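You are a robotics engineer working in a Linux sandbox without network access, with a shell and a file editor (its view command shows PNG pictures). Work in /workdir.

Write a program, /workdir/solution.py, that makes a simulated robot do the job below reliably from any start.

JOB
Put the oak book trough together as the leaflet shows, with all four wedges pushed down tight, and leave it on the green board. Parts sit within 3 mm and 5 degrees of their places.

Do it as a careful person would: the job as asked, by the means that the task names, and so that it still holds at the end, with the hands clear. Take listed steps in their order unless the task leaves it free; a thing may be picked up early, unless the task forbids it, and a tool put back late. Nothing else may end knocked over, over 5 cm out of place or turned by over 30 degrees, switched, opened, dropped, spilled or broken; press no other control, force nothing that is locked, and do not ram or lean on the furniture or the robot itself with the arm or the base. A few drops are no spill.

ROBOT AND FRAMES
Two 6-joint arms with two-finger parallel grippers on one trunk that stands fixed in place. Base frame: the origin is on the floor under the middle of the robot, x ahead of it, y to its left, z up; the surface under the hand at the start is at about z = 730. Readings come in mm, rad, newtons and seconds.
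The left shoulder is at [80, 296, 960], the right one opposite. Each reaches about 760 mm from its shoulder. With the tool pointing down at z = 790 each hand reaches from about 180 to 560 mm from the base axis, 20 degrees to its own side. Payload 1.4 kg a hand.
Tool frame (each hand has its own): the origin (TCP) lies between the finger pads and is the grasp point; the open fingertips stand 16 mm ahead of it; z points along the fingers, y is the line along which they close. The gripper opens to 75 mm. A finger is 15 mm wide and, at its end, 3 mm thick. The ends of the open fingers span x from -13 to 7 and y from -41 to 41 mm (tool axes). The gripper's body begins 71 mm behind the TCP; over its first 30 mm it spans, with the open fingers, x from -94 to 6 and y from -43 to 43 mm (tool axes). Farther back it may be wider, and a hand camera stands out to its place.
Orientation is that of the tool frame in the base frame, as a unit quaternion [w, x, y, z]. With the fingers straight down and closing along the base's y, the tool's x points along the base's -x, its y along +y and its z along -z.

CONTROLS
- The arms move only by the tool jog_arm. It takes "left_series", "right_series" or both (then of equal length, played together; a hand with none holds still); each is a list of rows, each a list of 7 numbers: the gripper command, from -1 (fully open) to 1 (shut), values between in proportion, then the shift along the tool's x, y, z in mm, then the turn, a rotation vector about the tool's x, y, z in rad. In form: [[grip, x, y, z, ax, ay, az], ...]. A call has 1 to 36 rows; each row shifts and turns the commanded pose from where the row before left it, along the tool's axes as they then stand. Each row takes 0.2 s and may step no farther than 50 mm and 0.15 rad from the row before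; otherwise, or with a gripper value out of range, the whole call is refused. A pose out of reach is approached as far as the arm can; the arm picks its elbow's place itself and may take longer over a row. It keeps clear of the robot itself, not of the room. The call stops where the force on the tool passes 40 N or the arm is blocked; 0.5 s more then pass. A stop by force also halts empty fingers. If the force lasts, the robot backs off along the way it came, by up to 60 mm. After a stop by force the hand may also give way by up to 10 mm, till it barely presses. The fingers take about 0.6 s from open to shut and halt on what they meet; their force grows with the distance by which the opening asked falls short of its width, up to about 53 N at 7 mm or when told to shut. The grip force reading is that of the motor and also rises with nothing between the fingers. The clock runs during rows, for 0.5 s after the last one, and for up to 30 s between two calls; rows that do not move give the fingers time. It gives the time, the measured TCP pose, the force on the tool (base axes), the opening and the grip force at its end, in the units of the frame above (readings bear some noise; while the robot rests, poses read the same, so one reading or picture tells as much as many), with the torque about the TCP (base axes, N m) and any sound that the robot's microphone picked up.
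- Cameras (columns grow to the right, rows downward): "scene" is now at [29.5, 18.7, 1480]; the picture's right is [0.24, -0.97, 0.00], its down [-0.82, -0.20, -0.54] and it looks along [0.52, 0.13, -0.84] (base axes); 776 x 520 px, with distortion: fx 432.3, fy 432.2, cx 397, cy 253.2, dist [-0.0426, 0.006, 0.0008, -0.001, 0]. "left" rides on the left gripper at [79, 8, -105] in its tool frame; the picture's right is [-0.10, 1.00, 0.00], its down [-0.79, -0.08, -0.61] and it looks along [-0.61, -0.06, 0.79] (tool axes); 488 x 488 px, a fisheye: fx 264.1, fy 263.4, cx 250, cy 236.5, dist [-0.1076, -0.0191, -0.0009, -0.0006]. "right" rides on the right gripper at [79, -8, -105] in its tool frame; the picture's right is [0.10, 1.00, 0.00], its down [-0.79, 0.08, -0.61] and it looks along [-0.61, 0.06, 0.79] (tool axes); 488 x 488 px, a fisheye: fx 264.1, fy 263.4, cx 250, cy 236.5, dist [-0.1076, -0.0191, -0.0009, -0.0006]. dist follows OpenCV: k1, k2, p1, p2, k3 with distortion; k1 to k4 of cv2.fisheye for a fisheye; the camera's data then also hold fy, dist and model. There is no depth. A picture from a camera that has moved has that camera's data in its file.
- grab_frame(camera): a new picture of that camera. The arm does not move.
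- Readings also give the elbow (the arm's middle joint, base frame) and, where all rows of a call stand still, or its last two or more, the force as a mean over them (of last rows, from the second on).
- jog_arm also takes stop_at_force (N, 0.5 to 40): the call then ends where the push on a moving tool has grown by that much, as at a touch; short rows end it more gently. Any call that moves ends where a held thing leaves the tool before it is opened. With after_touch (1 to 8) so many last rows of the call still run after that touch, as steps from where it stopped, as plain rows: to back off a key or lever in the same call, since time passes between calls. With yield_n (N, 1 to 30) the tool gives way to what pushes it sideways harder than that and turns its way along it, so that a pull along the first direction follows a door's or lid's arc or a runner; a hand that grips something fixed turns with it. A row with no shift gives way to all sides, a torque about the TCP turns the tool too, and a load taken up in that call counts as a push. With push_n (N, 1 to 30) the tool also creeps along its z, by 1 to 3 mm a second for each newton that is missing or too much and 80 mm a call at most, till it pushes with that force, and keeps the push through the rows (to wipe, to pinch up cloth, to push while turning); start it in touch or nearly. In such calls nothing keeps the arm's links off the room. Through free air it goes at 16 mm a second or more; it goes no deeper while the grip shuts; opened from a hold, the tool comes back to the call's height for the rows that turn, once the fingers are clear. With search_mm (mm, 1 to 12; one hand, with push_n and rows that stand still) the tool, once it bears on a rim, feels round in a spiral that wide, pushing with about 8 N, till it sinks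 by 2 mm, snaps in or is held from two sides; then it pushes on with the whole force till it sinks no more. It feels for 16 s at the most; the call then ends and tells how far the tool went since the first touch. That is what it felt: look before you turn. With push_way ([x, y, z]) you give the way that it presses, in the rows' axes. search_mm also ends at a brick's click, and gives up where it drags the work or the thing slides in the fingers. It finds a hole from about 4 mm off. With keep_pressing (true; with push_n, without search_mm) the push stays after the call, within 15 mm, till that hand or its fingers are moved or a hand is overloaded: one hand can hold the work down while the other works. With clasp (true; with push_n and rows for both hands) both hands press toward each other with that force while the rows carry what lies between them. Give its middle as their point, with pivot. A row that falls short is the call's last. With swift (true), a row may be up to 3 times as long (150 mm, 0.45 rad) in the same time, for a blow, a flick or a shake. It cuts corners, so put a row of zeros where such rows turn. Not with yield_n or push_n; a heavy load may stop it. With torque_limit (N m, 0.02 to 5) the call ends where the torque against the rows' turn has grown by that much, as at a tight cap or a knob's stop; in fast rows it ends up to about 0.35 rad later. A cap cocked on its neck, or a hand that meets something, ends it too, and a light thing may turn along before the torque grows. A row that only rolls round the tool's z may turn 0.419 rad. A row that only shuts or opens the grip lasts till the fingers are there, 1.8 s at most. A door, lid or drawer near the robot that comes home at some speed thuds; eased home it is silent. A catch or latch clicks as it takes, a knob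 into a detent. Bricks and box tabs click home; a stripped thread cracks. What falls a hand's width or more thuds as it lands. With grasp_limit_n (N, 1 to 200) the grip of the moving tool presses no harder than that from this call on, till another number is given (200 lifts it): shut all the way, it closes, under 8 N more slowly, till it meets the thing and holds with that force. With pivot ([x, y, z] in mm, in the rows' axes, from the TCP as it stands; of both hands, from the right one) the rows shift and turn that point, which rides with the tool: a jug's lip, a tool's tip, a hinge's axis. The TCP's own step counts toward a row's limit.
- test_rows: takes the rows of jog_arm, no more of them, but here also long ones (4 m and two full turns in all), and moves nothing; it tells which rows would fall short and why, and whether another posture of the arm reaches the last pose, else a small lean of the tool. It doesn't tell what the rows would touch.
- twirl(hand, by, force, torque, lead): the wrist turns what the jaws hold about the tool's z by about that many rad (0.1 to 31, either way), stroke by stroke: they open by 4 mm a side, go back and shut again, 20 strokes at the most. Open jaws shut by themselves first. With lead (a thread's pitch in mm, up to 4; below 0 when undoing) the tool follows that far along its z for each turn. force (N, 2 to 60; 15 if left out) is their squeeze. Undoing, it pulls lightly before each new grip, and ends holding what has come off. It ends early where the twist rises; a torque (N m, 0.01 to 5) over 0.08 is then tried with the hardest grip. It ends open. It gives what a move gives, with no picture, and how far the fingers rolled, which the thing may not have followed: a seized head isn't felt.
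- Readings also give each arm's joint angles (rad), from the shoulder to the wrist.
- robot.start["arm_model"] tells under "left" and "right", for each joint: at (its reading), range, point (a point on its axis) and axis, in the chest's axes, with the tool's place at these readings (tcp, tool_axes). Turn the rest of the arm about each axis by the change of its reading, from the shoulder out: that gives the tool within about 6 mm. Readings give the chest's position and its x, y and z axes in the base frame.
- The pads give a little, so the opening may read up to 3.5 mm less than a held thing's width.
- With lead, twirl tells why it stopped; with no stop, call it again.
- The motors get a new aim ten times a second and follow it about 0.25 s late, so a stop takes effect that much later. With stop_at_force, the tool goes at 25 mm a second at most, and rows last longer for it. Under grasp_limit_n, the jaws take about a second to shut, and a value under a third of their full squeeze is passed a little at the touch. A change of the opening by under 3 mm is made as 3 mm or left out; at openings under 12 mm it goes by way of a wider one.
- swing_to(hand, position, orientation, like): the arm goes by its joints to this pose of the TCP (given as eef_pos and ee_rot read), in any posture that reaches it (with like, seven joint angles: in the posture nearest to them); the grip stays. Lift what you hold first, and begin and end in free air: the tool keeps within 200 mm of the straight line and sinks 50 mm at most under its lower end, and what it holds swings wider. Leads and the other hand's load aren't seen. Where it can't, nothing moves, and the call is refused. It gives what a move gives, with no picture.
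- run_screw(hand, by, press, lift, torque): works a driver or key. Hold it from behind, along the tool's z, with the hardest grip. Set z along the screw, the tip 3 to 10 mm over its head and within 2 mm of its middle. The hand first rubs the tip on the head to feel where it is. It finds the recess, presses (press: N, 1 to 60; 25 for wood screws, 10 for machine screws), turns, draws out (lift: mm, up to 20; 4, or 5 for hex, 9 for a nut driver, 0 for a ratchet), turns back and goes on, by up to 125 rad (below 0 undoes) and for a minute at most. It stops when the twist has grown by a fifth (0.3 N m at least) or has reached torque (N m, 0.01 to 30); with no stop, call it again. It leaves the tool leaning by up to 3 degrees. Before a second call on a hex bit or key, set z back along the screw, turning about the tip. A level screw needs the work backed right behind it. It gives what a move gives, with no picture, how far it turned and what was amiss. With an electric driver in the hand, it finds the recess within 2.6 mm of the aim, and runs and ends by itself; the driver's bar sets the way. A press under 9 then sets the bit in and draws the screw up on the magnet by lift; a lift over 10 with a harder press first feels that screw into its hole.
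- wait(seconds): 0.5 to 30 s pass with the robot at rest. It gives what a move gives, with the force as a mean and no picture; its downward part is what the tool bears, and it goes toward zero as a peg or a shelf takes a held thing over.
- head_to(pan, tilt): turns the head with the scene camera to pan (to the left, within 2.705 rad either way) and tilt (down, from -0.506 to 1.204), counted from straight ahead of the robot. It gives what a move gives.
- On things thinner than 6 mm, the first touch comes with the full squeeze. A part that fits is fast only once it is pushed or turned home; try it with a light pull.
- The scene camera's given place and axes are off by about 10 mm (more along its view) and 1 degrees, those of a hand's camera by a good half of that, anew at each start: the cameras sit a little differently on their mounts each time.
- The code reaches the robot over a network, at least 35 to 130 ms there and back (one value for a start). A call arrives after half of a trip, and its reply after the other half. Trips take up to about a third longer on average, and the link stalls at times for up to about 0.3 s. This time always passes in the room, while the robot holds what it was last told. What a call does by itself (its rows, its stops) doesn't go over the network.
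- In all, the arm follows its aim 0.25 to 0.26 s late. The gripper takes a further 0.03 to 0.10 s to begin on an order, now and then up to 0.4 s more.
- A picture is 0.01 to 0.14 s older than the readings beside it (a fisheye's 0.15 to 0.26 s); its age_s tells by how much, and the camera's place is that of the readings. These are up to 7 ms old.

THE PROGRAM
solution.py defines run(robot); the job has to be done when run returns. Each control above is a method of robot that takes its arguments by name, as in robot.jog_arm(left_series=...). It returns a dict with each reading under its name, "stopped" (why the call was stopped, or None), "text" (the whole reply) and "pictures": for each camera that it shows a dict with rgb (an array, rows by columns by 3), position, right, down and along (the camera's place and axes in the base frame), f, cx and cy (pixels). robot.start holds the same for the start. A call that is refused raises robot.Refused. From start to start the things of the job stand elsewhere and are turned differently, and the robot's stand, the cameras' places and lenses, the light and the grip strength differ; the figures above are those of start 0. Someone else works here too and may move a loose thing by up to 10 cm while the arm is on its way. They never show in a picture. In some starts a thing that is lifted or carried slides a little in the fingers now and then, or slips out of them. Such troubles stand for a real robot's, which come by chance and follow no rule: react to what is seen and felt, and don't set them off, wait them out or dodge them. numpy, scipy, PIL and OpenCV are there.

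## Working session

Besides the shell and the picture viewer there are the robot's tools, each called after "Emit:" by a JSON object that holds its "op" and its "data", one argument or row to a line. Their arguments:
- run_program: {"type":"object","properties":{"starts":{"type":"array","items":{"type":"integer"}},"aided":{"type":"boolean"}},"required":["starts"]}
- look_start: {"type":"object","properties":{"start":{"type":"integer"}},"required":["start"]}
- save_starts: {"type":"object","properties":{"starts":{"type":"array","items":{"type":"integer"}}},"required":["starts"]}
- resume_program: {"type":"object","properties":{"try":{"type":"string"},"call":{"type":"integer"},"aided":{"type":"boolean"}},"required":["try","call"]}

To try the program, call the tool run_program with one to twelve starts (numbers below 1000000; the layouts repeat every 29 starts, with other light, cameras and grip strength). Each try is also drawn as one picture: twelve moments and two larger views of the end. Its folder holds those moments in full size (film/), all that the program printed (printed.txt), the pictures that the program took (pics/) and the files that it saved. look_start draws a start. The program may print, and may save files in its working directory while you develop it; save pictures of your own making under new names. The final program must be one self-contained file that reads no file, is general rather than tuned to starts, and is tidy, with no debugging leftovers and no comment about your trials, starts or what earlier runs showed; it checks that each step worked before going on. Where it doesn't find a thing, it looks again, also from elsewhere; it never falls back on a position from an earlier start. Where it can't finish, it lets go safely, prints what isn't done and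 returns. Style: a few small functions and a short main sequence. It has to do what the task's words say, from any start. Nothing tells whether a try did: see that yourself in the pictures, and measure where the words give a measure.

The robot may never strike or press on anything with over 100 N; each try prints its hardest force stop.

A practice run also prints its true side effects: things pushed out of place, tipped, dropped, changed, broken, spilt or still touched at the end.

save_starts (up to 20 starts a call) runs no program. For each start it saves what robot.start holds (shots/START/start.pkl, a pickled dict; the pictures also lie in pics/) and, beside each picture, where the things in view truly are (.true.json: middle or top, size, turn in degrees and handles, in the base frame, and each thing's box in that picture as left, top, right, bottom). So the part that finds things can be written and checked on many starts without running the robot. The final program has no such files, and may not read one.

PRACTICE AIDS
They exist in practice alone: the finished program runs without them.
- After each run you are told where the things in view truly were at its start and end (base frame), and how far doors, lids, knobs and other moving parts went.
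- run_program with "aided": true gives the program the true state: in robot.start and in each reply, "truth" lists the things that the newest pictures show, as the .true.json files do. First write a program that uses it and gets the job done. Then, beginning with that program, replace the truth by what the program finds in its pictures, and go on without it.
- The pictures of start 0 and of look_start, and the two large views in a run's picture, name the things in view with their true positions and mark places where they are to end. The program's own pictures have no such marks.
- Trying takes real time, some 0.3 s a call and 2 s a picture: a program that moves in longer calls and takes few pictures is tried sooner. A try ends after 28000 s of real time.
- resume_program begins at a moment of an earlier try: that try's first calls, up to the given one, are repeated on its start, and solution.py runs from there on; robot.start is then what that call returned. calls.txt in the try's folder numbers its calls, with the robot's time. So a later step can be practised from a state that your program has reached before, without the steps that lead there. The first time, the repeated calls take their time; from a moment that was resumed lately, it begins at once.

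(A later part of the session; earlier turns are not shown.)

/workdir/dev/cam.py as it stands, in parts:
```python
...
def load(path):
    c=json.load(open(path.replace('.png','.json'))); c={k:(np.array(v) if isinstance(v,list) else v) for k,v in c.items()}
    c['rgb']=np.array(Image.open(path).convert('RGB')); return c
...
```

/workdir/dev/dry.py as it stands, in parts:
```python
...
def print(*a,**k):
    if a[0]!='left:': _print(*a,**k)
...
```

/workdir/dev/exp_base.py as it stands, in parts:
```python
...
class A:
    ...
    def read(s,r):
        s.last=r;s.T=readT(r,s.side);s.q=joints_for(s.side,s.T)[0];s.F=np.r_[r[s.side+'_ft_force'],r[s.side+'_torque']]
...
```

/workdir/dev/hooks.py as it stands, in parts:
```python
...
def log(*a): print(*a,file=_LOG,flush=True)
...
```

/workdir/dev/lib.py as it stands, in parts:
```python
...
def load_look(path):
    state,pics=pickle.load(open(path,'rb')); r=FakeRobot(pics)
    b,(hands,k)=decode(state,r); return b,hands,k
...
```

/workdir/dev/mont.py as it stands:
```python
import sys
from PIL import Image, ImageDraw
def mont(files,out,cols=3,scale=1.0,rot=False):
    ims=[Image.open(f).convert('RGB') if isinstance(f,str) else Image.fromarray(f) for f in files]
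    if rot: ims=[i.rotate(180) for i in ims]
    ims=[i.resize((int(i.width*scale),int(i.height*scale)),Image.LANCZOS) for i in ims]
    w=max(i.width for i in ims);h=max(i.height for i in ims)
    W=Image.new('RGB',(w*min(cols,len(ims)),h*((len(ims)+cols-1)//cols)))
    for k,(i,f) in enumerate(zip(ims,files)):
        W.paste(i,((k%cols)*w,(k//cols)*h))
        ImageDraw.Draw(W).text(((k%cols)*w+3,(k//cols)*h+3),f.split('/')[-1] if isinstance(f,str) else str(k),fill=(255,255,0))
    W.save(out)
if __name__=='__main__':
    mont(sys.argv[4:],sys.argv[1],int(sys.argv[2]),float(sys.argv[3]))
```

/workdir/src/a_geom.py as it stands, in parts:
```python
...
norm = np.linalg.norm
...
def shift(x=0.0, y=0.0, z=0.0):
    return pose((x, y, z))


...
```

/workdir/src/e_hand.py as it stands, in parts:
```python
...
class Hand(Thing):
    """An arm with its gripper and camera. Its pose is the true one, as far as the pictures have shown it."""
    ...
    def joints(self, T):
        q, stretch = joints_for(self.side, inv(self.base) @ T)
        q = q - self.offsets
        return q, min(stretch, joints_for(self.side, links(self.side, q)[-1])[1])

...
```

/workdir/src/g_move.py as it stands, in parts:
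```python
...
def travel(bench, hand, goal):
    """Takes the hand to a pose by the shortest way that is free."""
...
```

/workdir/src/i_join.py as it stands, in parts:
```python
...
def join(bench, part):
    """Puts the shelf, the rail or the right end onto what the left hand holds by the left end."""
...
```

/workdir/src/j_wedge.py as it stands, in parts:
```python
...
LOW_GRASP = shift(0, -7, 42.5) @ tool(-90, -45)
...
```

View /tmp/a.png

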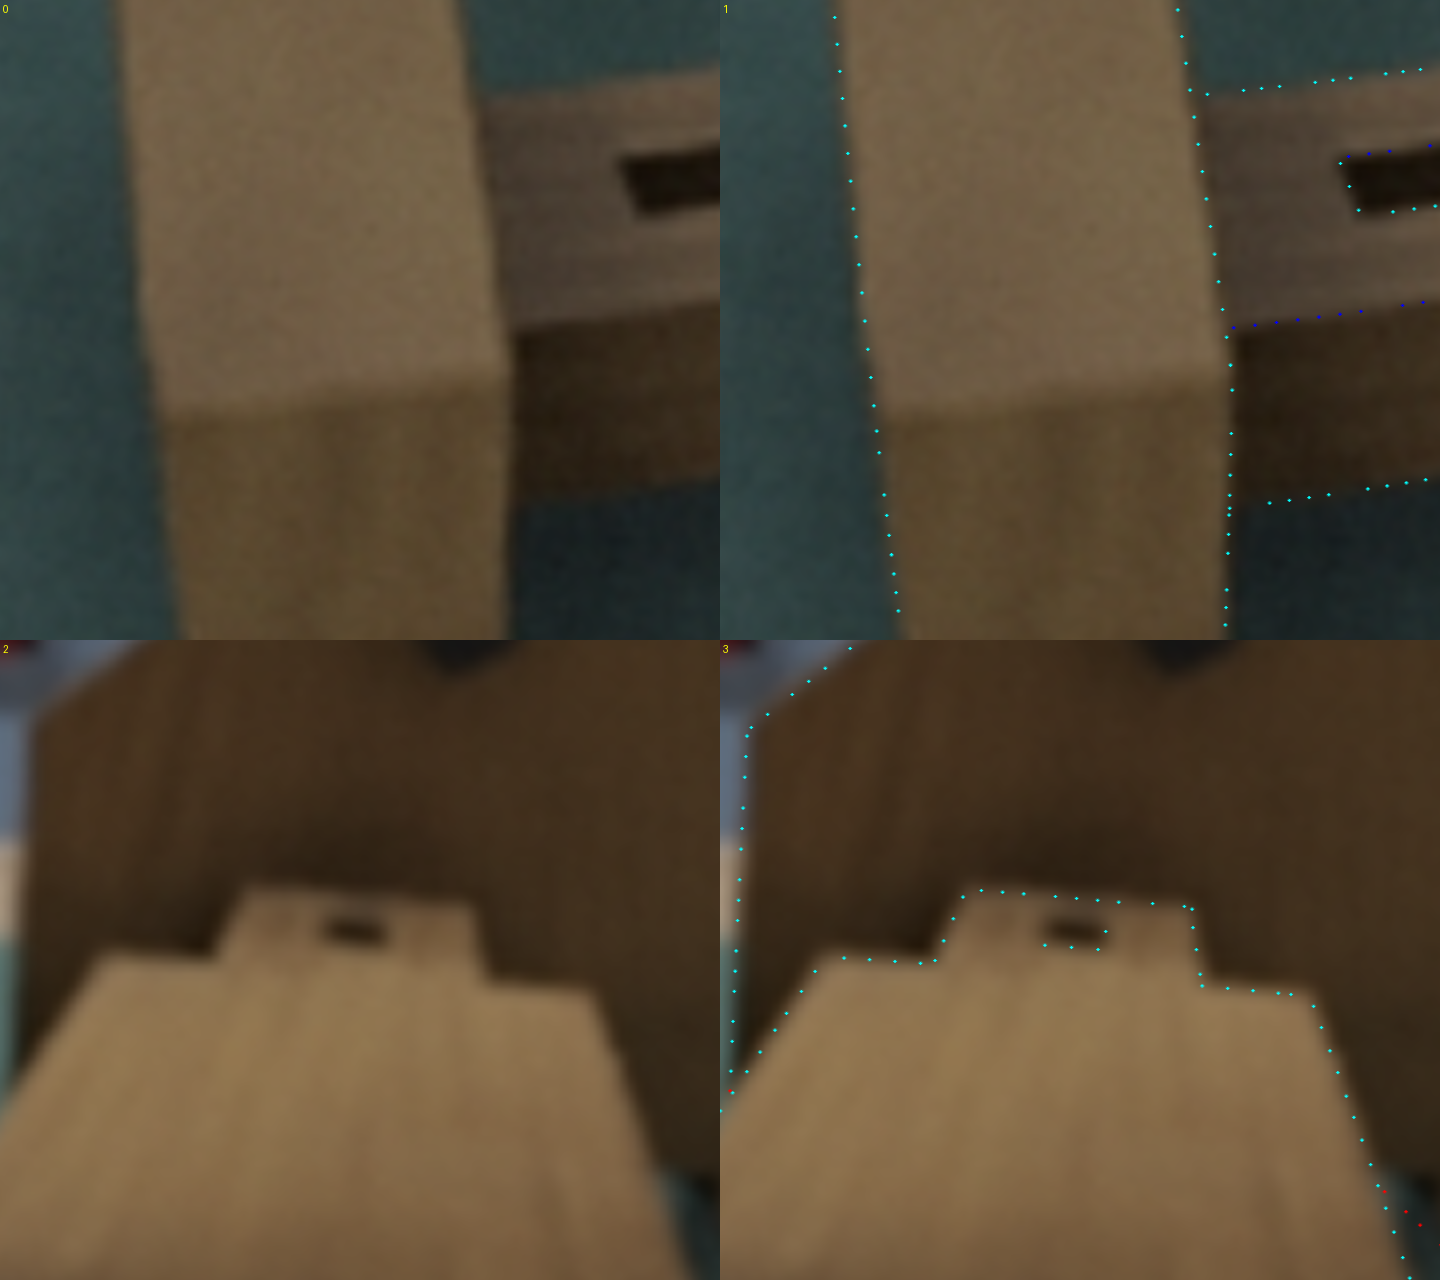

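```bash
cd /workdir; grep -h -A0 "pressed\|after\|^push_wedge\|SOUND\|TROUBLE" runs/027_start{1,3,4,8,14,18}/log.txt | grep -v "does not enter" | cut -c1-150
```

```text
push_wedge left hand wedge
--
   pressed 10 tip [ 3.08  1.   69.86] [ 1.12 -0.76 -2.65 -1.85 -3.61 -3.89]
--
   after 10 [ 0.36 -0.87 -3.56 -1.98 -2.11 -3.02] [-0.19  0.44  0.32 -0.16 -0.09 -0.11]
--
   pressed 25 tip [-1.11  2.92 67.86] [ 0.31 -0.95 -4.29 -1.88 -1.96 -3.02]
--
   after 25 [ 0.26 -0.96 -4.43 -1.93 -2.03 -3.02] [-0.17  0.58  0.3  -0.18 -0.12 -0.19]
--
--
--
--
--
push_wedge left hand wedge
--
   pressed 10 tip [-1.93  3.01 69.98] [ 0.62  2.06 22.34 -7.19  2.34 -3.05]
--
   after 10 [ -0.59   1.47  19.46 -12.91   0.74  -1.48] [-0.41 -1.6   0.3  -0.06  0.59 -0.73]
--
   pressed 25 tip [-8.2  -5.23 44.73] [-0.42  1.29 21.48 -5.45  0.73 -1.93]
--
   after 25 [-0.42  1.06 21.6  -5.06  0.71 -1.93] [-0.37  0.44  0.25  0.08  0.9   0.1 ]
--
TROUBLE the hole for the rail is not where it was
--
push_wedge left hand wedge
--
   pressed 10 tip [ 1.86  1.91 72.1 ] [  1.41   0.75  20.32 -12.26   3.42  -3.54]
--
   after 10 [  0.7    0.59  17.44 -13.07   2.28  -3.32] [ 0.07 -1.47 -0.01  1.78 -0.03 -0.39]
--
   pressed 25 tip [-1.13  5.35 68.65] [  0.43   3.01  22.49 -14.91   1.47  -2.65]
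--
   after 25 [  0.72   2.21  21.09 -15.77   1.84  -0.86] [-0.05 -1.44  0.11  1.72  0.09 -1.89]
--
TROUBLE the wedge is not where it was
--
push_wedge left hand wedge
--
   pressed 10 tip [ 2.14  0.84 64.75] [-1.61 -0.4  -1.29 -1.02 -3.56 -1.32]
--
   after 10 [-0.42 -0.44 -2.79 -1.21 -2.35 -1.24] [ 0.03 -0.04 -0.22 -2.37 -0.32 -0.35]
--
   pressed 25 tip [-31.78  11.9    3.76] [-0.33 -0.39 -1.41 -1.62 -2.1  -1.15]
--
   after 25 [ 0.4  -0.44 -1.54 -1.63  0.26 -0.99] [ 0.12  0.17  0.21 -2.43 -0.34 -0.31]
--
TROUBLE the hole for the end is not where it was
--
TROUBLE the right hand was stopped: stopped in row 3 (right hand): the force on the tool passed its limit at 40 N (the readings are from after the sto
--
STOPPED the right hand was stopped: stopped in row 1 (right hand): the force on the tool passed its limit at 40 N (the readings are from after the sto
--
push_wedge left hand wedge
--
   pressed 10 tip [-9.74  1.28 66.45] [-0.27  0.53 11.95 -1.64 -0.94  0.51]
--
   after 10 [-0.27  0.55 11.94 -1.68 -0.94  0.51] [-0.25 -1.93 -0.29  2.42  0.42 -0.31]
--
   pressed 25 tip [-30.31  -1.44  16.08] [-0.27  0.57 11.95 -1.72 -0.94  0.52]
--
   after 25 [-0.27  0.57 11.95 -1.72 -0.94  0.52] [-0.2  -1.4  -0.15  1.8   0.3  -2.18]
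--
push_wedge left hand wedge
--
   pressed 10 tip [-1.93 -1.46 62.93] [ 0.3   0.24  7.5  -4.72 -1.41 -0.83]
--
   after 10 [ 0.38 -0.4   7.3  -3.   -1.01 -1.9 ] [-0.23 -0.11 -0.23 -3.04 -0.51 -0.3 ]
--
   pressed 25 tip [-14.95   0.06   7.06] [ 0.45 -0.41  5.08 -2.32 -1.24 -1.92]
--
   after 25 [ 0.39 -0.79  3.86 -3.76 -1.28 -1.94] [-0.28  0.27  0.14 -3.11 -1.16 -0.68]
--
--
--
--
--
push_wedge left hand wedge
--
   pressed 10 tip [12.86 -4.74 57.04] [-0.71 -0.69  0.91 -1.44  0.36  0.33]
--
   after 10 [-0.41 -0.65  0.72 -1.44  0.41  0.31] [-0.29  0.37 -0.29 -0.03 -0.11  0.01]
--
   pressed 25 tip [ 1.75  1.76 66.  ] [-0.43 -0.45 -1.55 -6.39  1.89 -0.39]
--
   after 25 [ 0.24 -1.   -4.93 -2.28 -2.11 -2.06] [-0.36  0.65 -0.15 -0.12 -0.29  0.02]
--
--
--
--
--
TROUBLE the wedge is not where it was
--
push_wedge left hand wedge
--
   pressed 10 tip [ 2.06  0.88 63.15] [-0.18 -0.16  4.73  0.02  0.03  0.14]
--
   after 10 [-0.31 -0.96 -0.74 -1.47 -4.16 -0.82] [-0.13  0.3  -0.17 -0.05  0.16 -0.26]
--
   pressed 25 tip [-1.51  3.12 65.77] [ 0.9  -1.23 -3.7  -7.25 -2.21 -7.68]
--
   after 25 [ 0.46 -1.23 -3.56 -2.86 -2.16 -3.33] [-0.29  0.6   0.03  0.04  0.43  0.1 ]
--
push_wedge left hand wedge
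--
   pressed 10 tip [-4.68  1.67 65.58] [  0.75   1.13  16.77 -10.25   2.61  -3.82]
--
   after 10 [ 0.06 -0.63 13.81 -9.79  1.84 -0.97] [ 0.2   0.18 -0.12 -2.65 -0.97  0.33]
--
   pressed 25 tip [25.27  1.62 15.26] [ 0.29  0.73 14.32 -8.2   2.43 -1.09]
--
   after 25 [ 0.39  1.19 15.07 -7.47  2.24 -1.06] [ 0.16  0.13 -0.05 -2.42 -1.08  0.31]
--
--
--
```

```bash
cd /workdir; for k in 1 3 4 8 14 18; do echo start $k; python3 - <<E
import re,pickle,numpy as np
d='runs/027_start$k'
look=0;marks=[]
for l in open(d+'/log.txt'):
    w=l.split()
    if w[0]=='look': look=int(w[1])
    elif w[0] in('set_wedge','push_wedge','pressed','join'): marks.append((look,w[0][:4]+(w[1] if w[0] in('pressed','join') else '')))
print(marks[:16])
B=pickle.load(open('dev/boards.pkl','rb'))[$k]
out=[];last={}
for l in open(d+'/truth.txt'):
    if 'dark wedge' in l:
        v=[float(x) for x in re.findall(r'-?\d+\.?\d*',l)]
        if v[3]-B[1,3]>0 and v[4]<900:
            k=v[4]>835
            if last.get(k)!=v[4]: out.append('%d:%d'%(v[0],v[4])); last[k]=v[4]
print(' '.join(out[:60]))
E
done
```

```text
start 1
[(0, 'joinshelf'), (40, 'set_'), (51, 'push'), (54, 'pres10'), (57, 'pres25'), (58, 'joinrail'), (91, 'joinrail'), (119, 'joinrail'), (148, 'joinrail')]
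41:841 42:833 43:824 44:823 48:828 50:817 51:785 54:778 57:776 67:779 68:778 69:777 74:778 82:779 95:780 123:782 124:790 125:782 148:781 170:782
start 3
[(0, 'joinshelf'), (40, 'set_'), (48, 'push'), (51, 'pres10'), (54, 'pres25'), (55, 'joinrail')]
41:833 42:826 43:825 44:826 45:827 47:818 48:803 51:804 52:803 54:777 63:778 64:781 65:777 66:778
start 4
[(0, 'joinshelf'), (37, 'set_'), (42, 'push'), (45, 'pres10'), (48, 'pres25'), (49, 'joinrail'), (84, 'set_'), (90, 'push'), (93, 'pres10'), (96, 'pres25'), (97, 'joinrail'), (106, 'joinend'), (135, 'joinend')]
38:834 39:830 40:826 41:816 42:803 56:801 57:802 59:805 60:811 61:802 63:792 71:791 74:786 87:895 88:896 89:886 90:860 93:846 96:843 97:844 110:845 111:783 111:842 117:843 126:844 132:781 132:845 135:780 135:848 139:787 139:856 140:779 140:846 141:778 141:845 144:777 144:846 145:778 146:779 146:845
start 8
[(0, 'joinshelf'), (50, 'set_'), (58, 'push'), (61, 'pres10'), (64, 'pres25'), (65, 'joinrail'), (111, 'set_'), (116, 'push'), (119, 'pres10'), (122, 'pres25'), (123, 'joinend'), (162, 'joinend'), (197, 'joinend'), (230, 'joinend')]
51:838 52:827 54:825 57:818 58:803 75:808 76:803 81:802 101:803 102:805 103:801 104:802 105:803 113:897 114:896 115:883 116:859 119:814 119:858 120:803 120:855 122:821 122:853 123:803 123:850 130:804 130:851 131:807 131:855 132:805 132:851 133:800 133:849 147:850 162:803 162:853 165:804 166:854 167:805 168:801 168:852 197:804 197:855 200:803 201:801 201:853 202:852 208:853 223:800 230:803 230:855 233:804 234:801 234:854 235:853 258:800 263:803 263:856
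start 14
[(0, 'joinshelf'), (55, 'set_'), (63, 'push'), (66, 'pres10'), (69, 'pres25'), (70, 'joinrail'), (107, 'joinrail'), (140, 'joinrail'), (168, 'joinrail')]
56:843 57:830 58:826 59:828 60:830 62:823 63:787 66:778 69:775 70:776 81:777 85:778 90:779 95:780 100:781 107:778 132:779 168:780
start 18
[(0, 'joinshelf'), (39, 'set_'), (45, 'push'), (48, 'pres10'), (51, 'pres25'), (52, 'joinrail'), (86, 'set_'), (92, 'push'), (95, 'pres10'), (98, 'pres25'), (99, 'joinend'), (139, 'joinend'), (175, 'joinend')]
40:835 41:827 42:826 44:818 45:787 48:779 51:775 52:776 60:780 61:781 62:778 63:779 76:786 77:782 78:777 79:779 89:897 91:780 91:887 92:867 95:793 95:869 96:781 96:867 98:782 105:783 108:786 108:870 109:783 109:866 110:781 113:865 114:864 134:782 139:781 139:867 144:786 144:872 145:785 145:866 146:780 146:864 153:779 162:780 175:781 175:867 179:785 179:871 180:782 180:866 181:780 181:865 182:864 188:865 205:781 210:780 210:867
```

```bash
cd /workdir; for k in 0 2 25 4; do echo start $k; awk '/take right hand wedge/{f=1} f{print; n++} /TROUBLE|^lift/{if(f) exit}' runs/027_start$k/log.txt | cut -c1-140; python3 - <<E
L=[l.split() for l in open('runs/027_start$k/joints.txt') if l.startswith('right')]
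p=None
for l in L:
    o=round(float(l[-2]))
    if p is None or abs(o-p)>1: print(l[1],l[-2],l[-1],end=' | ')
    p=o
    if float(l[1])>330: break
print()
E
done
```

```text
start 0
take right hand wedge
  look 49 t=238 (0.5s) 0.94 r[ 2.3 -0.5 -0.4 -0.   0.   0.1] s0.92/74 r0.99/79 e0.97/31 e0.98/45 b0.97/65 w0.83/42 w0.96/25 w0.96/24 w1.00/1
  look 50 t=254 (0.2s) 0.96 r[ 2.   2.5  2.9  0.4 -0.1 -0.9] e0.97/153 b0.97/105 w0.96/46 w0.87/23 w1.00/23 w1.00/19
  look 51 t=265 (0.7s) 0.94 r[ 2.5 -0.5  0.2 -0.1 -0.4 -0.1] s0.78/51 r0.93/42 e0.97/140 b0.98/95 w0.84/43 w0.69/13 w1.00/17 w1.00/13
  look 52 t=280 (0.4s) 0.95 r[-0.2  0.7  1.2  0.1  0.  -0.3] s0.77/56 r0.97/29 e0.99/144 b0.99/101 w0.98/51 w1.00/21
  look 53 t=294 (0.3s) 0.96 r[-2.9  0.8 -1.  -0.   0.5  0.3] e0.95/155 b1.00/111 w0.96/50 w0.90/30 w0.84/25 w1.00/21
TROUBLE the right hand missed the wedge
0.0 75.0 0.1 | 77.0 57.6 53.2 | 201.6 74.6 0.2 | 205.9 67.6 0.0 | 222.7 43.6 52.5 | 231.9 68.4 0.2 | 236.0 21.8 0.0 | 307.4 0.0 40.3 | 308.8 14.0 0.1 | 329.8 22.0 0.1 | 
start 2
take right hand wedge
  look 24 t=141 (0.3s) 0.94 r[ 2.1  0.1 -0.6 -0.1  0.1 -0.1] s0.98/45 r0.96/74 e0.92/74 b0.97/79 w0.94/48 w1.00/27 w0.91/22 w1.00/19
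  look 25 t=158 (0.3s) 0.96 r[-3.3  0.6 -2.2  0.4  0.3 -0.1] e0.94/160 b0.98/111 w0.96/48 w0.93/30 w1.00/26 w1.00/21
  look 26 t=169 (0.3s) 0.95 r[-3.1  1.9  1.2 -0.3 -0.2  0.1] e0.89/161 b0.99/100 w0.90/39 w0.96/24 w1.00/23 w1.00/20
  look 27 t=181 (0.6s) 0.95 r[ 0.7 -2.7  1.9 -0.2 -0.4 -0.3] e0.90/175 b0.98/98 w1.00/27 w0.97/33 w0.92/24 w1.00/20
  look 28 t=202 (0.3s) 0.96 r[ 0.   3.  -1.5  0.6  0.9  0.2] e0.99/206 b0.89/117 w1.00/45 w0.97/35 w0.97/36 w0.97/31
TROUBLE the right hand missed the wedge
0.0 75.0 0.1 | 44.5 57.8 52.1 | 100.3 74.7 0.1 | 105.2 67.7 0.1 | 122.3 43.5 52.2 | 135.5 67.5 0.0 | 139.4 21.9 0.0 | 224.1 0.0 39.9 | 225.6 14.1 0.1 | 
start 25
take right hand wedge
  choose travel  0.74 (2.6s)
  look 25 t=146 (0.3s) 0.94 r[ 4.2  0.6 -0.6 -0.1  0.1 -0.2] s0.98/43 r0.91/100 e0.96/76 b0.99/76 w1.00/12 w1.00/12
  look 26 t=162 (0.3s) 0.98 r[-5.9  3.   0.8  0.1  0.7  0.2] r0.98/63 e0.98/149 b0.98/98 w1.00/41 w0.96/26 w0.92/24 w1.00/17
  look 27 t=173 (0.4s) 0.87 r[ 2.2 -1.3 -1.8 -0.   0.1 -0.3] s0.82/11 r0.62/104 e0.96/122 b0.99/75 w1.00/28
  look 28 t=187 (0.2s) 0.98 r[-2.8  1.2  3.6 -0.1 -0.4  0.4] r0.99/71 e1.00/147 b0.98/93 w1.00/42 w1.00/21 w0.89/18 w0.95/21
  look 29 t=198 (0.3s) 0.98 r[ 1.1 -1.3  0.7 -0.  -0.1 -0.5] r0.99/77 e0.98/157 b0.97/101 w1.00/37 w0.96/24 w0.82/11 w1.00/15
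TROUBLE the right hand missed the wedge
0.0 75.1 0.1 | 48.2 57.7 54.2 | 100.8 74.7 0.0 | 105.5 67.7 0.1 | 125.1 43.7 53.2 | 137.8 68.5 0.0 | 141.6 21.8 0.0 | 210.4 0.0 41.8 | 212.2 14.1 0.0 | 234.2 21.8 0.1 | 308.3 6.7 54.1 | 
start 4
take right hand wedge
  look 26 t=154 (0.3s) 0.95 r[-1.1  5.6  1.2 -0.4  0.   0.5] s1.00/47 r1.00/97 e0.93/135 b0.99/136 w0.96/25 w0.96/26 w0.89/27 w0.81/27
  look 27 t=157 (0.3s) 0.95 r[-0.1 -0.9 -0.3  0.  -0.1 -0.2] s1.00/38 r0.96/100 e0.96/139 b0.99/149 w0.96/27 w0.97/31 w0.91/33 w1.00/32
  look 28 t=167 (0.2s) 0.95 r[-0.  -0.4 -0.1 -0.2 -0.  -0.1] s1.00/33 r0.95/105 e0.97/141 b0.99/165 w0.93/27 w0.97/33 w0.89/38 w0.97/37
lift right hand 40
0.0 75.1 0.1 | 49.1 57.5 56.2 | 105.7 74.5 0.1 | 110.3 67.7 0.0 | 129.5 43.5 55.7 | 143.4 68.3 0.1 | 147.3 21.1 0.1 | 168.3 7.1 55.2 | 207.4 22.1 0.0 | 283.3 40.1 0.0 | 301.7 17.7 56.1 | 
```

```bash
cd /workdir; cat dev/jl.py; python3 dev/jl.py runs/027_start2 right 141 183
```

```text
import sys,numpy as np
np.set_printoptions(precision=1,suppress=True,linewidth=200,floatmode='fixed')
d,side,t0,t1=sys.argv[1],sys.argv[2],float(sys.argv[3]),float(sys.argv[4]); prev=None
for l in open(d+'/joints.txt'):
    r=l.split()
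    if r[0]!=side: continue
    v=np.array(r[1:],float)
    if t0<=v[0]<=t1 and prev is not None:
        f=lambda a:' '.join('%6.1f'%x for x in a)
        print('%6.1f'%v[0],'moved',f((v[7:13]-prev[7:13])*1e3),'| e',f((v[1:7]-v[7:13])*1e3),'| F',f(v[13:16]),'| %.1f'%v[19])
    prev=v
print('q',prev[7:13].round(2).tolist())
 141.1 moved   31.2 -101.5   78.9   23.2    8.2   31.2 | e -953.1  503.4 -335.1  529.2 -1042.5  599.3 | F    4.1   -0.2   -1.2 | 21.9
 142.4 moved   -0.4    1.1   -0.8    1.8   -0.6    2.1 | e -850.6  573.0 -264.4  293.5 -1077.2  731.6 | F    4.6    0.1   -1.3 | 21.9
 148.8 moved -495.9  177.2 -172.6  269.7 -605.5  422.4 | e -354.7  395.9  -91.8   23.8 -471.7  309.1 | F   -2.5    0.8   -2.3 | 21.9
 150.2 moved  242.7 -225.1  150.9 -159.7  399.6  217.6 | e -423.4  336.5 -150.9  133.2 -474.7  336.1 | F    4.2   -2.1   -0.7 | 21.9
 151.6 moved  210.0 -136.8  221.8 -263.6  300.6  196.7 | e -437.5  253.1 -221.8  280.1 -478.2  432.9 | F    4.5   -1.3   -0.8 | 21.9
 152.6 moved    1.2   -4.5  127.8 -218.1   39.6   29.4 | e -257.6  106.1 -127.8  243.0 -270.7  676.8 | F   -1.0   -0.9    2.4 | 21.9
 153.5 moved   -4.6    1.3   -1.6  -13.8    1.1    5.2 | e -230.3  104.7  -20.6   56.9 -240.6  720.5 | F   -2.4   -0.2    2.7 | 21.9
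 154.5 moved   -0.3   27.9   -2.9   -9.8   -0.1   25.4 | e -226.6   83.4  -18.6   61.8 -240.8  702.2 | F    3.3    2.3   -2.0 | 21.9
 155.6 moved    4.6   17.8   -2.4   -9.0    0.2    3.2 | e -230.0   76.5  -20.9   60.7 -242.6  696.2 | F    3.3    1.5   -1.1 | 21.8
 156.6 moved    2.8   11.9   -1.9   -8.0    2.1   -0.6 | e -230.8   71.6  -22.5   61.7 -241.3  694.9 | F    3.3   -0.2   -1.5 | 21.9
 157.7 moved   -0.1    9.5    3.6  -15.3    0.9   -2.7 | e -228.4   67.2  -26.5   71.6 -239.0  696.9 | F    2.8   -0.3   -1.4 | 21.8
 159.2 moved   51.2   -3.9    2.7  -43.3   22.1 -162.7 | e -784.9  739.2 -563.6  619.2 -1220.8  108.5 | F    1.1   -2.1    3.1 | 21.9
 160.8 moved  -81.9  -23.6  -22.6   77.0 -106.8  -14.5 | e -703.0  762.8 -541.0  542.2 -1114.1  123.0 | F    0.7   -0.5   -1.1 | 21.9
 161.7 moved   51.7    3.5   20.8  -53.2   62.9   29.6 | e -262.5  178.8  -66.1   76.1 -284.3  816.1 | F   -0.3   -1.8    3.6 | 21.9
 162.7 moved    9.5   65.6    4.5  -67.9   23.5   51.3 | e -234.3  114.8  -48.1  106.5 -259.6  808.6 | F    0.8   -1.6    2.8 | 21.8
 163.7 moved   -0.1   51.5   -5.0  -30.4    1.5   17.9 | e -216.8   93.2  -34.1   84.9 -248.2  801.9 | F    3.3    0.5   -2.1 | 21.8
 164.8 moved    0.6   28.0    4.4  -38.8    1.3  -11.1 | e -214.5   86.4  -39.4   96.8 -247.9  806.1 | F    4.3    0.1   -2.2 | 21.8
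 165.8 moved   -4.0   34.4    1.0  -32.7   -1.3    1.9 | e -208.1   67.7  -33.6   97.1 -241.3  801.7 | F    1.6    0.6   -1.5 | 21.8
 166.9 moved   -1.0   19.7   -3.2  -28.4   -1.0   -2.4 | e -207.0   65.1  -26.3   95.5 -240.3  799.1 | F    2.9    0.6   -2.8 | 21.9
 168.0 moved   -3.3   14.8   -0.4  -18.2   -7.5   -1.1 | e -199.6   63.6  -22.8   94.2 -229.4  804.0 | F    2.9    2.7   -3.3 | 21.9
 169.0 moved   -2.7   12.3   -1.5   -8.4   -5.2   -1.4 | e -198.0   60.7  -19.0   87.4 -226.4  804.0 | F    3.2    2.0   -2.8 | 21.9
 170.3 moved    5.5   -0.3    3.9  -19.4   -1.2  -58.0 | e -773.3  555.0 -594.3  837.4 -1195.9   98.6 | F    2.4    0.8   -1.4 | 21.9
 172.6 moved -161.7  -89.8  -58.2  205.3 -238.6   27.6 | e -611.5  644.8 -536.1  632.0 -957.2   71.0 | F    2.3   -1.5   -4.1 | 21.9
 173.6 moved   74.0   37.3   59.3 -166.4  108.2   45.4 | e -256.3   98.3 -100.8  208.2 -266.0  686.6 | F   -0.1   -2.3    4.4 | 21.8
 174.5 moved    4.1   65.0    1.8  -70.2    8.8   33.8 | e -197.9   60.4  -43.3  139.3 -189.8  725.8 | F   -0.3   -1.8    3.3 | 21.8
 175.5 moved    0.0   49.6   -7.1  -37.5    1.6   23.6 | e -188.9   46.8  -25.6  114.2 -186.7  711.0 | F    2.6    0.8   -1.1 | 21.8
 176.7 moved   -3.4   19.8    2.9  -49.4   -2.8   -4.3 | e -181.7   52.4  -26.1  128.5 -184.6  717.8 | F    1.3    0.9    1.0 | 21.9
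 177.7 moved   -4.1   27.1   -0.4  -26.0   -1.7    7.7 | e -174.2   45.4  -16.3  116.0 -181.1  718.6 | F    0.5    0.7    2.7 | 21.9
 178.8 moved  -18.3    7.0    0.4   -6.5  -19.1   -3.4 | e -156.6   54.1   -8.9   89.6 -165.3  724.0 | F    1.5   -0.8    1.1 | 21.9
 179.8 moved   -9.4    0.5   -0.2    3.4  -12.4   -0.2 | e -159.4   58.8   -8.3   77.9 -171.2  714.4 | F    1.2   -0.5    0.8 | 21.9
 180.9 moved  -13.1   -3.5   -0.4    6.5   -6.6   -5.1 | e -153.8   62.0   -8.1   71.5 -175.6  713.9 | F    2.7   -1.6   -3.3 | 21.8
q [0.96, 0.41, 2.29, 0.84, 2.68, 1.89]
```

```bash
cd /workdir; python3 dev/jl.py runs/027_start2 right 134 141.5;  python3 dev/jl.py runs/027_start25 right 136 148; python3 dev/jl.py runs/027_start4 right 146 155; grep -n "^[0-9]* 1[34][0-9]\." runs/027_start2/calls.txt | tail -12 | cut -c1-200; python3 - <<'E'
import glob,numpy as np
for d in sorted(glob.glob('/workdir/runs/027_*')):
    bad=[]
    for l in open(d+'/joints.txt'):
        r=l.split(); v=np.array(r[1:],float)
        if np.abs(v[1:7]-v[7:13]).max()>0.15: bad.append((r[0][0],v[0]))
    print(d[-7:],len(bad),bad[:3],bad[-1:])
E
```

```text
 135.5 moved   -0.9    1.6   -0.3   -1.9   -0.1   -0.5 | e    2.2   -1.1   -0.8   -1.0   -2.6    1.9 | F    1.5   -0.3   -0.2 | 67.5
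 137.4 moved   55.5 -227.5   10.9  217.9   20.5   48.7 | e   -0.9   -5.6    5.4    7.7   -0.9    2.9 | F    1.3   -0.8   -1.4 | 67.5
 139.4 moved    0.1   -0.4    0.4    0.0    0.1    0.1 | e   -1.0   -5.2    5.0    7.7   -0.9    2.8 | F    0.5   -0.8   -0.2 | 21.9
 141.1 moved   31.2 -101.5   78.9   23.2    8.2   31.2 | e -953.1  503.4 -335.1  529.2 -1042.5  599.3 | F    4.1   -0.2   -1.2 | 21.9
q [0.96, 0.41, 2.29, 0.84, 2.68, 1.89]
 136.4 moved    1.0   -0.1   -0.8    1.1   -0.3   -1.5 | e   -1.4   -0.2    0.8   -0.3   -0.4    2.4 | F   -0.1    0.3   -0.2 | 43.7
 137.8 moved    1.8    0.4   -0.9    1.8    3.0    3.3 | e   -3.3   -0.6    1.7   -2.0   -3.4   -0.9 | F   -0.8   -0.5    0.3 | 68.5
 139.6 moved   48.1 -196.2   36.6  162.5   20.2   42.7 | e    0.2   -2.0   -4.8   18.2   -0.8    4.7 | F   -1.0   -1.5   -0.4 | 68.5
 141.6 moved    0.0    0.0    0.0    0.0    0.0    0.0 | e    0.2   -2.0   -4.8   18.2   -0.8    4.7 | F   -1.8   -1.0    0.2 | 21.8
 145.6 moved   20.4 -275.3  247.1   31.4    2.6   18.4 | e -818.9  566.6 -446.6  469.5 -1077.4  761.5 | F    3.3   -1.5   -1.5 | 21.8
 146.8 moved    2.8    0.2    0.4   -0.7    5.4    1.6 | e -722.2  608.1 -375.7  251.3 -1091.7  902.0 | F    4.2   -0.8   -1.3 | 21.8
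q [-0.5, 0.05, 1.73, 1.24, 1.17, -1.38]
 147.3 moved   -0.4   -0.1    0.7   -0.7   -0.2   -0.4 | e    2.6    2.9    2.4   14.1    6.2    4.6 | F    0.3   -1.7    0.7 | 21.1
 154.3 moved -1040.4  375.6 -147.7  425.9 -1075.0  517.0 | e   -0.1   -2.8    0.7   -7.2  -13.4    3.5 | F    1.3   -1.6   -1.5 | 21.1
q [0.51, 1.17, 0.54, 1.23, 1.71, 0.42]
89:89 130.7 s jog_arm
90:90 132.0 s jog_arm
91:91 132.1 s grab_frame
92:92 133.7 s jog_arm
93:93 135.5 s jog_arm
94:94 137.4 s jog_arm
95:95 137.6 s grab_frame
96:96 139.4 s jog_arm
97:97 141.1 s jog_arm
98:98 141.2 s grab_frame
99:99 142.4 s jog_arm
100:100 148.8 s jog_arm
_start0 59 [('r', np.float64(237.7)), ('r', np.float64(239.1)), ('r', np.float64(245.2))] [('r', np.float64(501.7))]
_start1 0 [] []
start14 2 [('r', np.float64(369.3)), ('l', np.float64(407.8))] [('l', np.float64(407.8))]
start18 14 [('r', np.float64(234.9)), ('r', np.float64(254.3)), ('r', np.float64(368.8))] [('r', np.float64(1463.9))]
_start2 56 [('r', np.float64(141.1)), ('r', np.float64(142.4)), ('r', np.float64(148.8))] [('r', np.float64(230.3))]
start20 0 [] []
start23 0 [] []
start25 107 [('r', np.float64(145.6)), ('r', np.float64(146.8)), ('r', np.float64(153.0))] [('r', np.float64(379.3))]
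_start3 4 [('r', np.float64(378.4)), ('r', np.float64(425.4)), ('r', np.float64(427.5))] [('r', np.float64(430.0))]
_start4 23 [('l', np.float64(274.7)), ('r', np.float64(291.3)), ('r', np.float64(418.7))] [('r', np.float64(958.4))]
_start6 0 [] []
_start8 5 [('l', np.float64(361.2)), ('r', np.float64(377.5)), ('r', np.float64(559.9))] [('r', np.float64(1827.9))]
```

```bash
cd /workdir; cat > /tmp/v.py <<'E'
exec(open('/workdir/dev/lib.py').read())
for d,n in (('027_start2',23),('027_start25',24),('027_start4',25)):
    b,hands,k=load_look('/workdir/runs/%s/k%03d.pkl'%(d,n)); b.look(*hands)
    h=b.right; h.opening=21.9
    class Stop(Exception): pass
    def jog(**k):
        r=np.array(k['right_series']); print(d,len(r),'shift',norm(r[:,1:4],axis=1).round(),'turn',norm(r[:,4:],axis=1).round(2)); raise Stop
    b.robot.jog_arm=jog
    f=Hand.follow
    def fo(s,p): print(s.q,p[2],p[6],p[-1]); f(s,p)
    Hand.follow=fo
    try: travel(b,h,b.wedges[0].T@LOW_GRASP@shift(z=-65))
    except Stop: pass
    Hand.follow=f
E
python3 /tmp/v.py; grep -c . runs/027_start2/printed.txt; ls runs/027_start2 | grep -v "^[kv][0-9]"
```

```text
[ 0.25 -0.01  2.65  0.01  1.85  0.61] [ 0.32 -0.21  2.81  0.06  1.88  0.68] [ 0.14 -0.1   2.74  0.15  1.68  0.79] [-0.67  0.39  2.39  0.56  0.81  1.24]
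027_start2 27 shift [18. 17. 16.  6.  3.  3.  2.  2.  1.  1.  1.  2.  2.  3.  4.  4.  5.  6.  6.  7.  8.  9. 10. 10. 11.  0.  3.] turn [0.01 0.   0.   0.09 0.08 0.08 0.08 0.08 0.08 0.08 0.09 0.09 0.09 0.09 0.09 0.09 0.09 0.09 0.09 0.09 0.1  0.1  0.1  0.1  0.1  0.   0.02]
[0.04 0.16 2.49 0.06 1.85 0.59] [ 0.05 -0.05  2.68  0.09  1.85  0.6 ] [ 0.07 -0.34  2.93  0.13  1.86  0.61] [-0.76  0.45  2.3   0.56  0.77  1.37]
027_start25 31 shift [21. 18. 17. 17. 17. 17. 17.  9.  4.  4.  4.  4.  4.  5.  5.  5.  6.  6.  7.  7.  8.  8.  9.  9. 10. 11. 11. 12. 13.  0.  3.] turn [0.01 0.   0.   0.   0.   0.   0.   0.1  0.08 0.08 0.08 0.08 0.09 0.09 0.09 0.09 0.09 0.09 0.09 0.09 0.09 0.09 0.09 0.09 0.1  0.1  0.1  0.1  0.1  0.   0.02]
[ 0.19 -0.09  2.7   0.01  1.89  0.71] [ 0.23 -0.31  2.76  0.18  1.91  0.74] [ 0.15 -0.38  2.77  0.31  1.82  0.81] [-0.85  0.28  2.56  0.43  0.81  1.23]
027_start4 29 shift [13. 12. 11. 11. 11.  6.  5.  4.  4.  3.  3.  2.  2.  2.  2.  2.  3.  3.  4.  5.  5.  6.  7.  7.  8.  9.  9.  0.  3.] turn [0.02 0.   0.   0.   0.   0.09 0.08 0.08 0.08 0.08 0.08 0.08 0.08 0.08 0.09 0.09 0.09 0.09 0.09 0.09 0.09 0.09 0.09 0.09 0.09 0.1  0.1  0.   0.02]
2
calls.txt
cp_7.pkl
film
film.png
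joints.txt
log.txt
pics
printed.txt
s000.pkl
s030.pkl
solution.py
truth.txt
```

```bash
cd /workdir; ls; ls dev src runs; wc -l src/*; nproc; free -g
```

```text
dev
pics
runs
shots
solution.py
src
start0
dev:
base0.py
base1.py
boards.pkl
build.py
calib.py
cam.py
dbg.py
dry.py
dryall.sh
exp_base.py
feeds.py
hooks.py
jl.py
kin.py
lib.py
mont.py
res.py

runs:
003_start4
004_start21
004_start4
005_start4
006_start4
007_start4
007_start8
008_start8
009_start4
010_start4
010_start8
011_start4
012_start4
013_start4
014_start4
015_start4
016_start4
017_start4
018_start4
019_start4
020_start4
021_start4
022_start4
023_start4
024_start4
025_start4
026_start0
026_start1
026_start14
026_start18
026_start2
026_start20
026_start23
026_start25
026_start3
026_start4
026_start6
026_start8
027_start0
027_start1
027_start14
027_start18
027_start2
027_start20
027_start23
027_start25
027_start3
027_start4
027_start6
027_start8

src:
a_geom.py
b_kit.py
c_see.py
d_kin.py
e_hand.py
f_bench.py
g_move.py
h_grip.py
i_join.py
j_wedge.py
z_main.py
  132 src/a_geom.py
   54 src/b_kit.py
  207 src/c_see.py
   39 src/d_kin.py
  167 src/e_hand.py
  201 src/f_bench.py
  130 src/g_move.py
  141 src/h_grip.py
  109 src/i_join.py
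  137 src/j_wedge.py
   70 src/z_main.py
 1387 total
2
               total        used        free      shared  buff/cache   available
Mem:               3           0           3           0           0           3
Swap:              0           0           0
```

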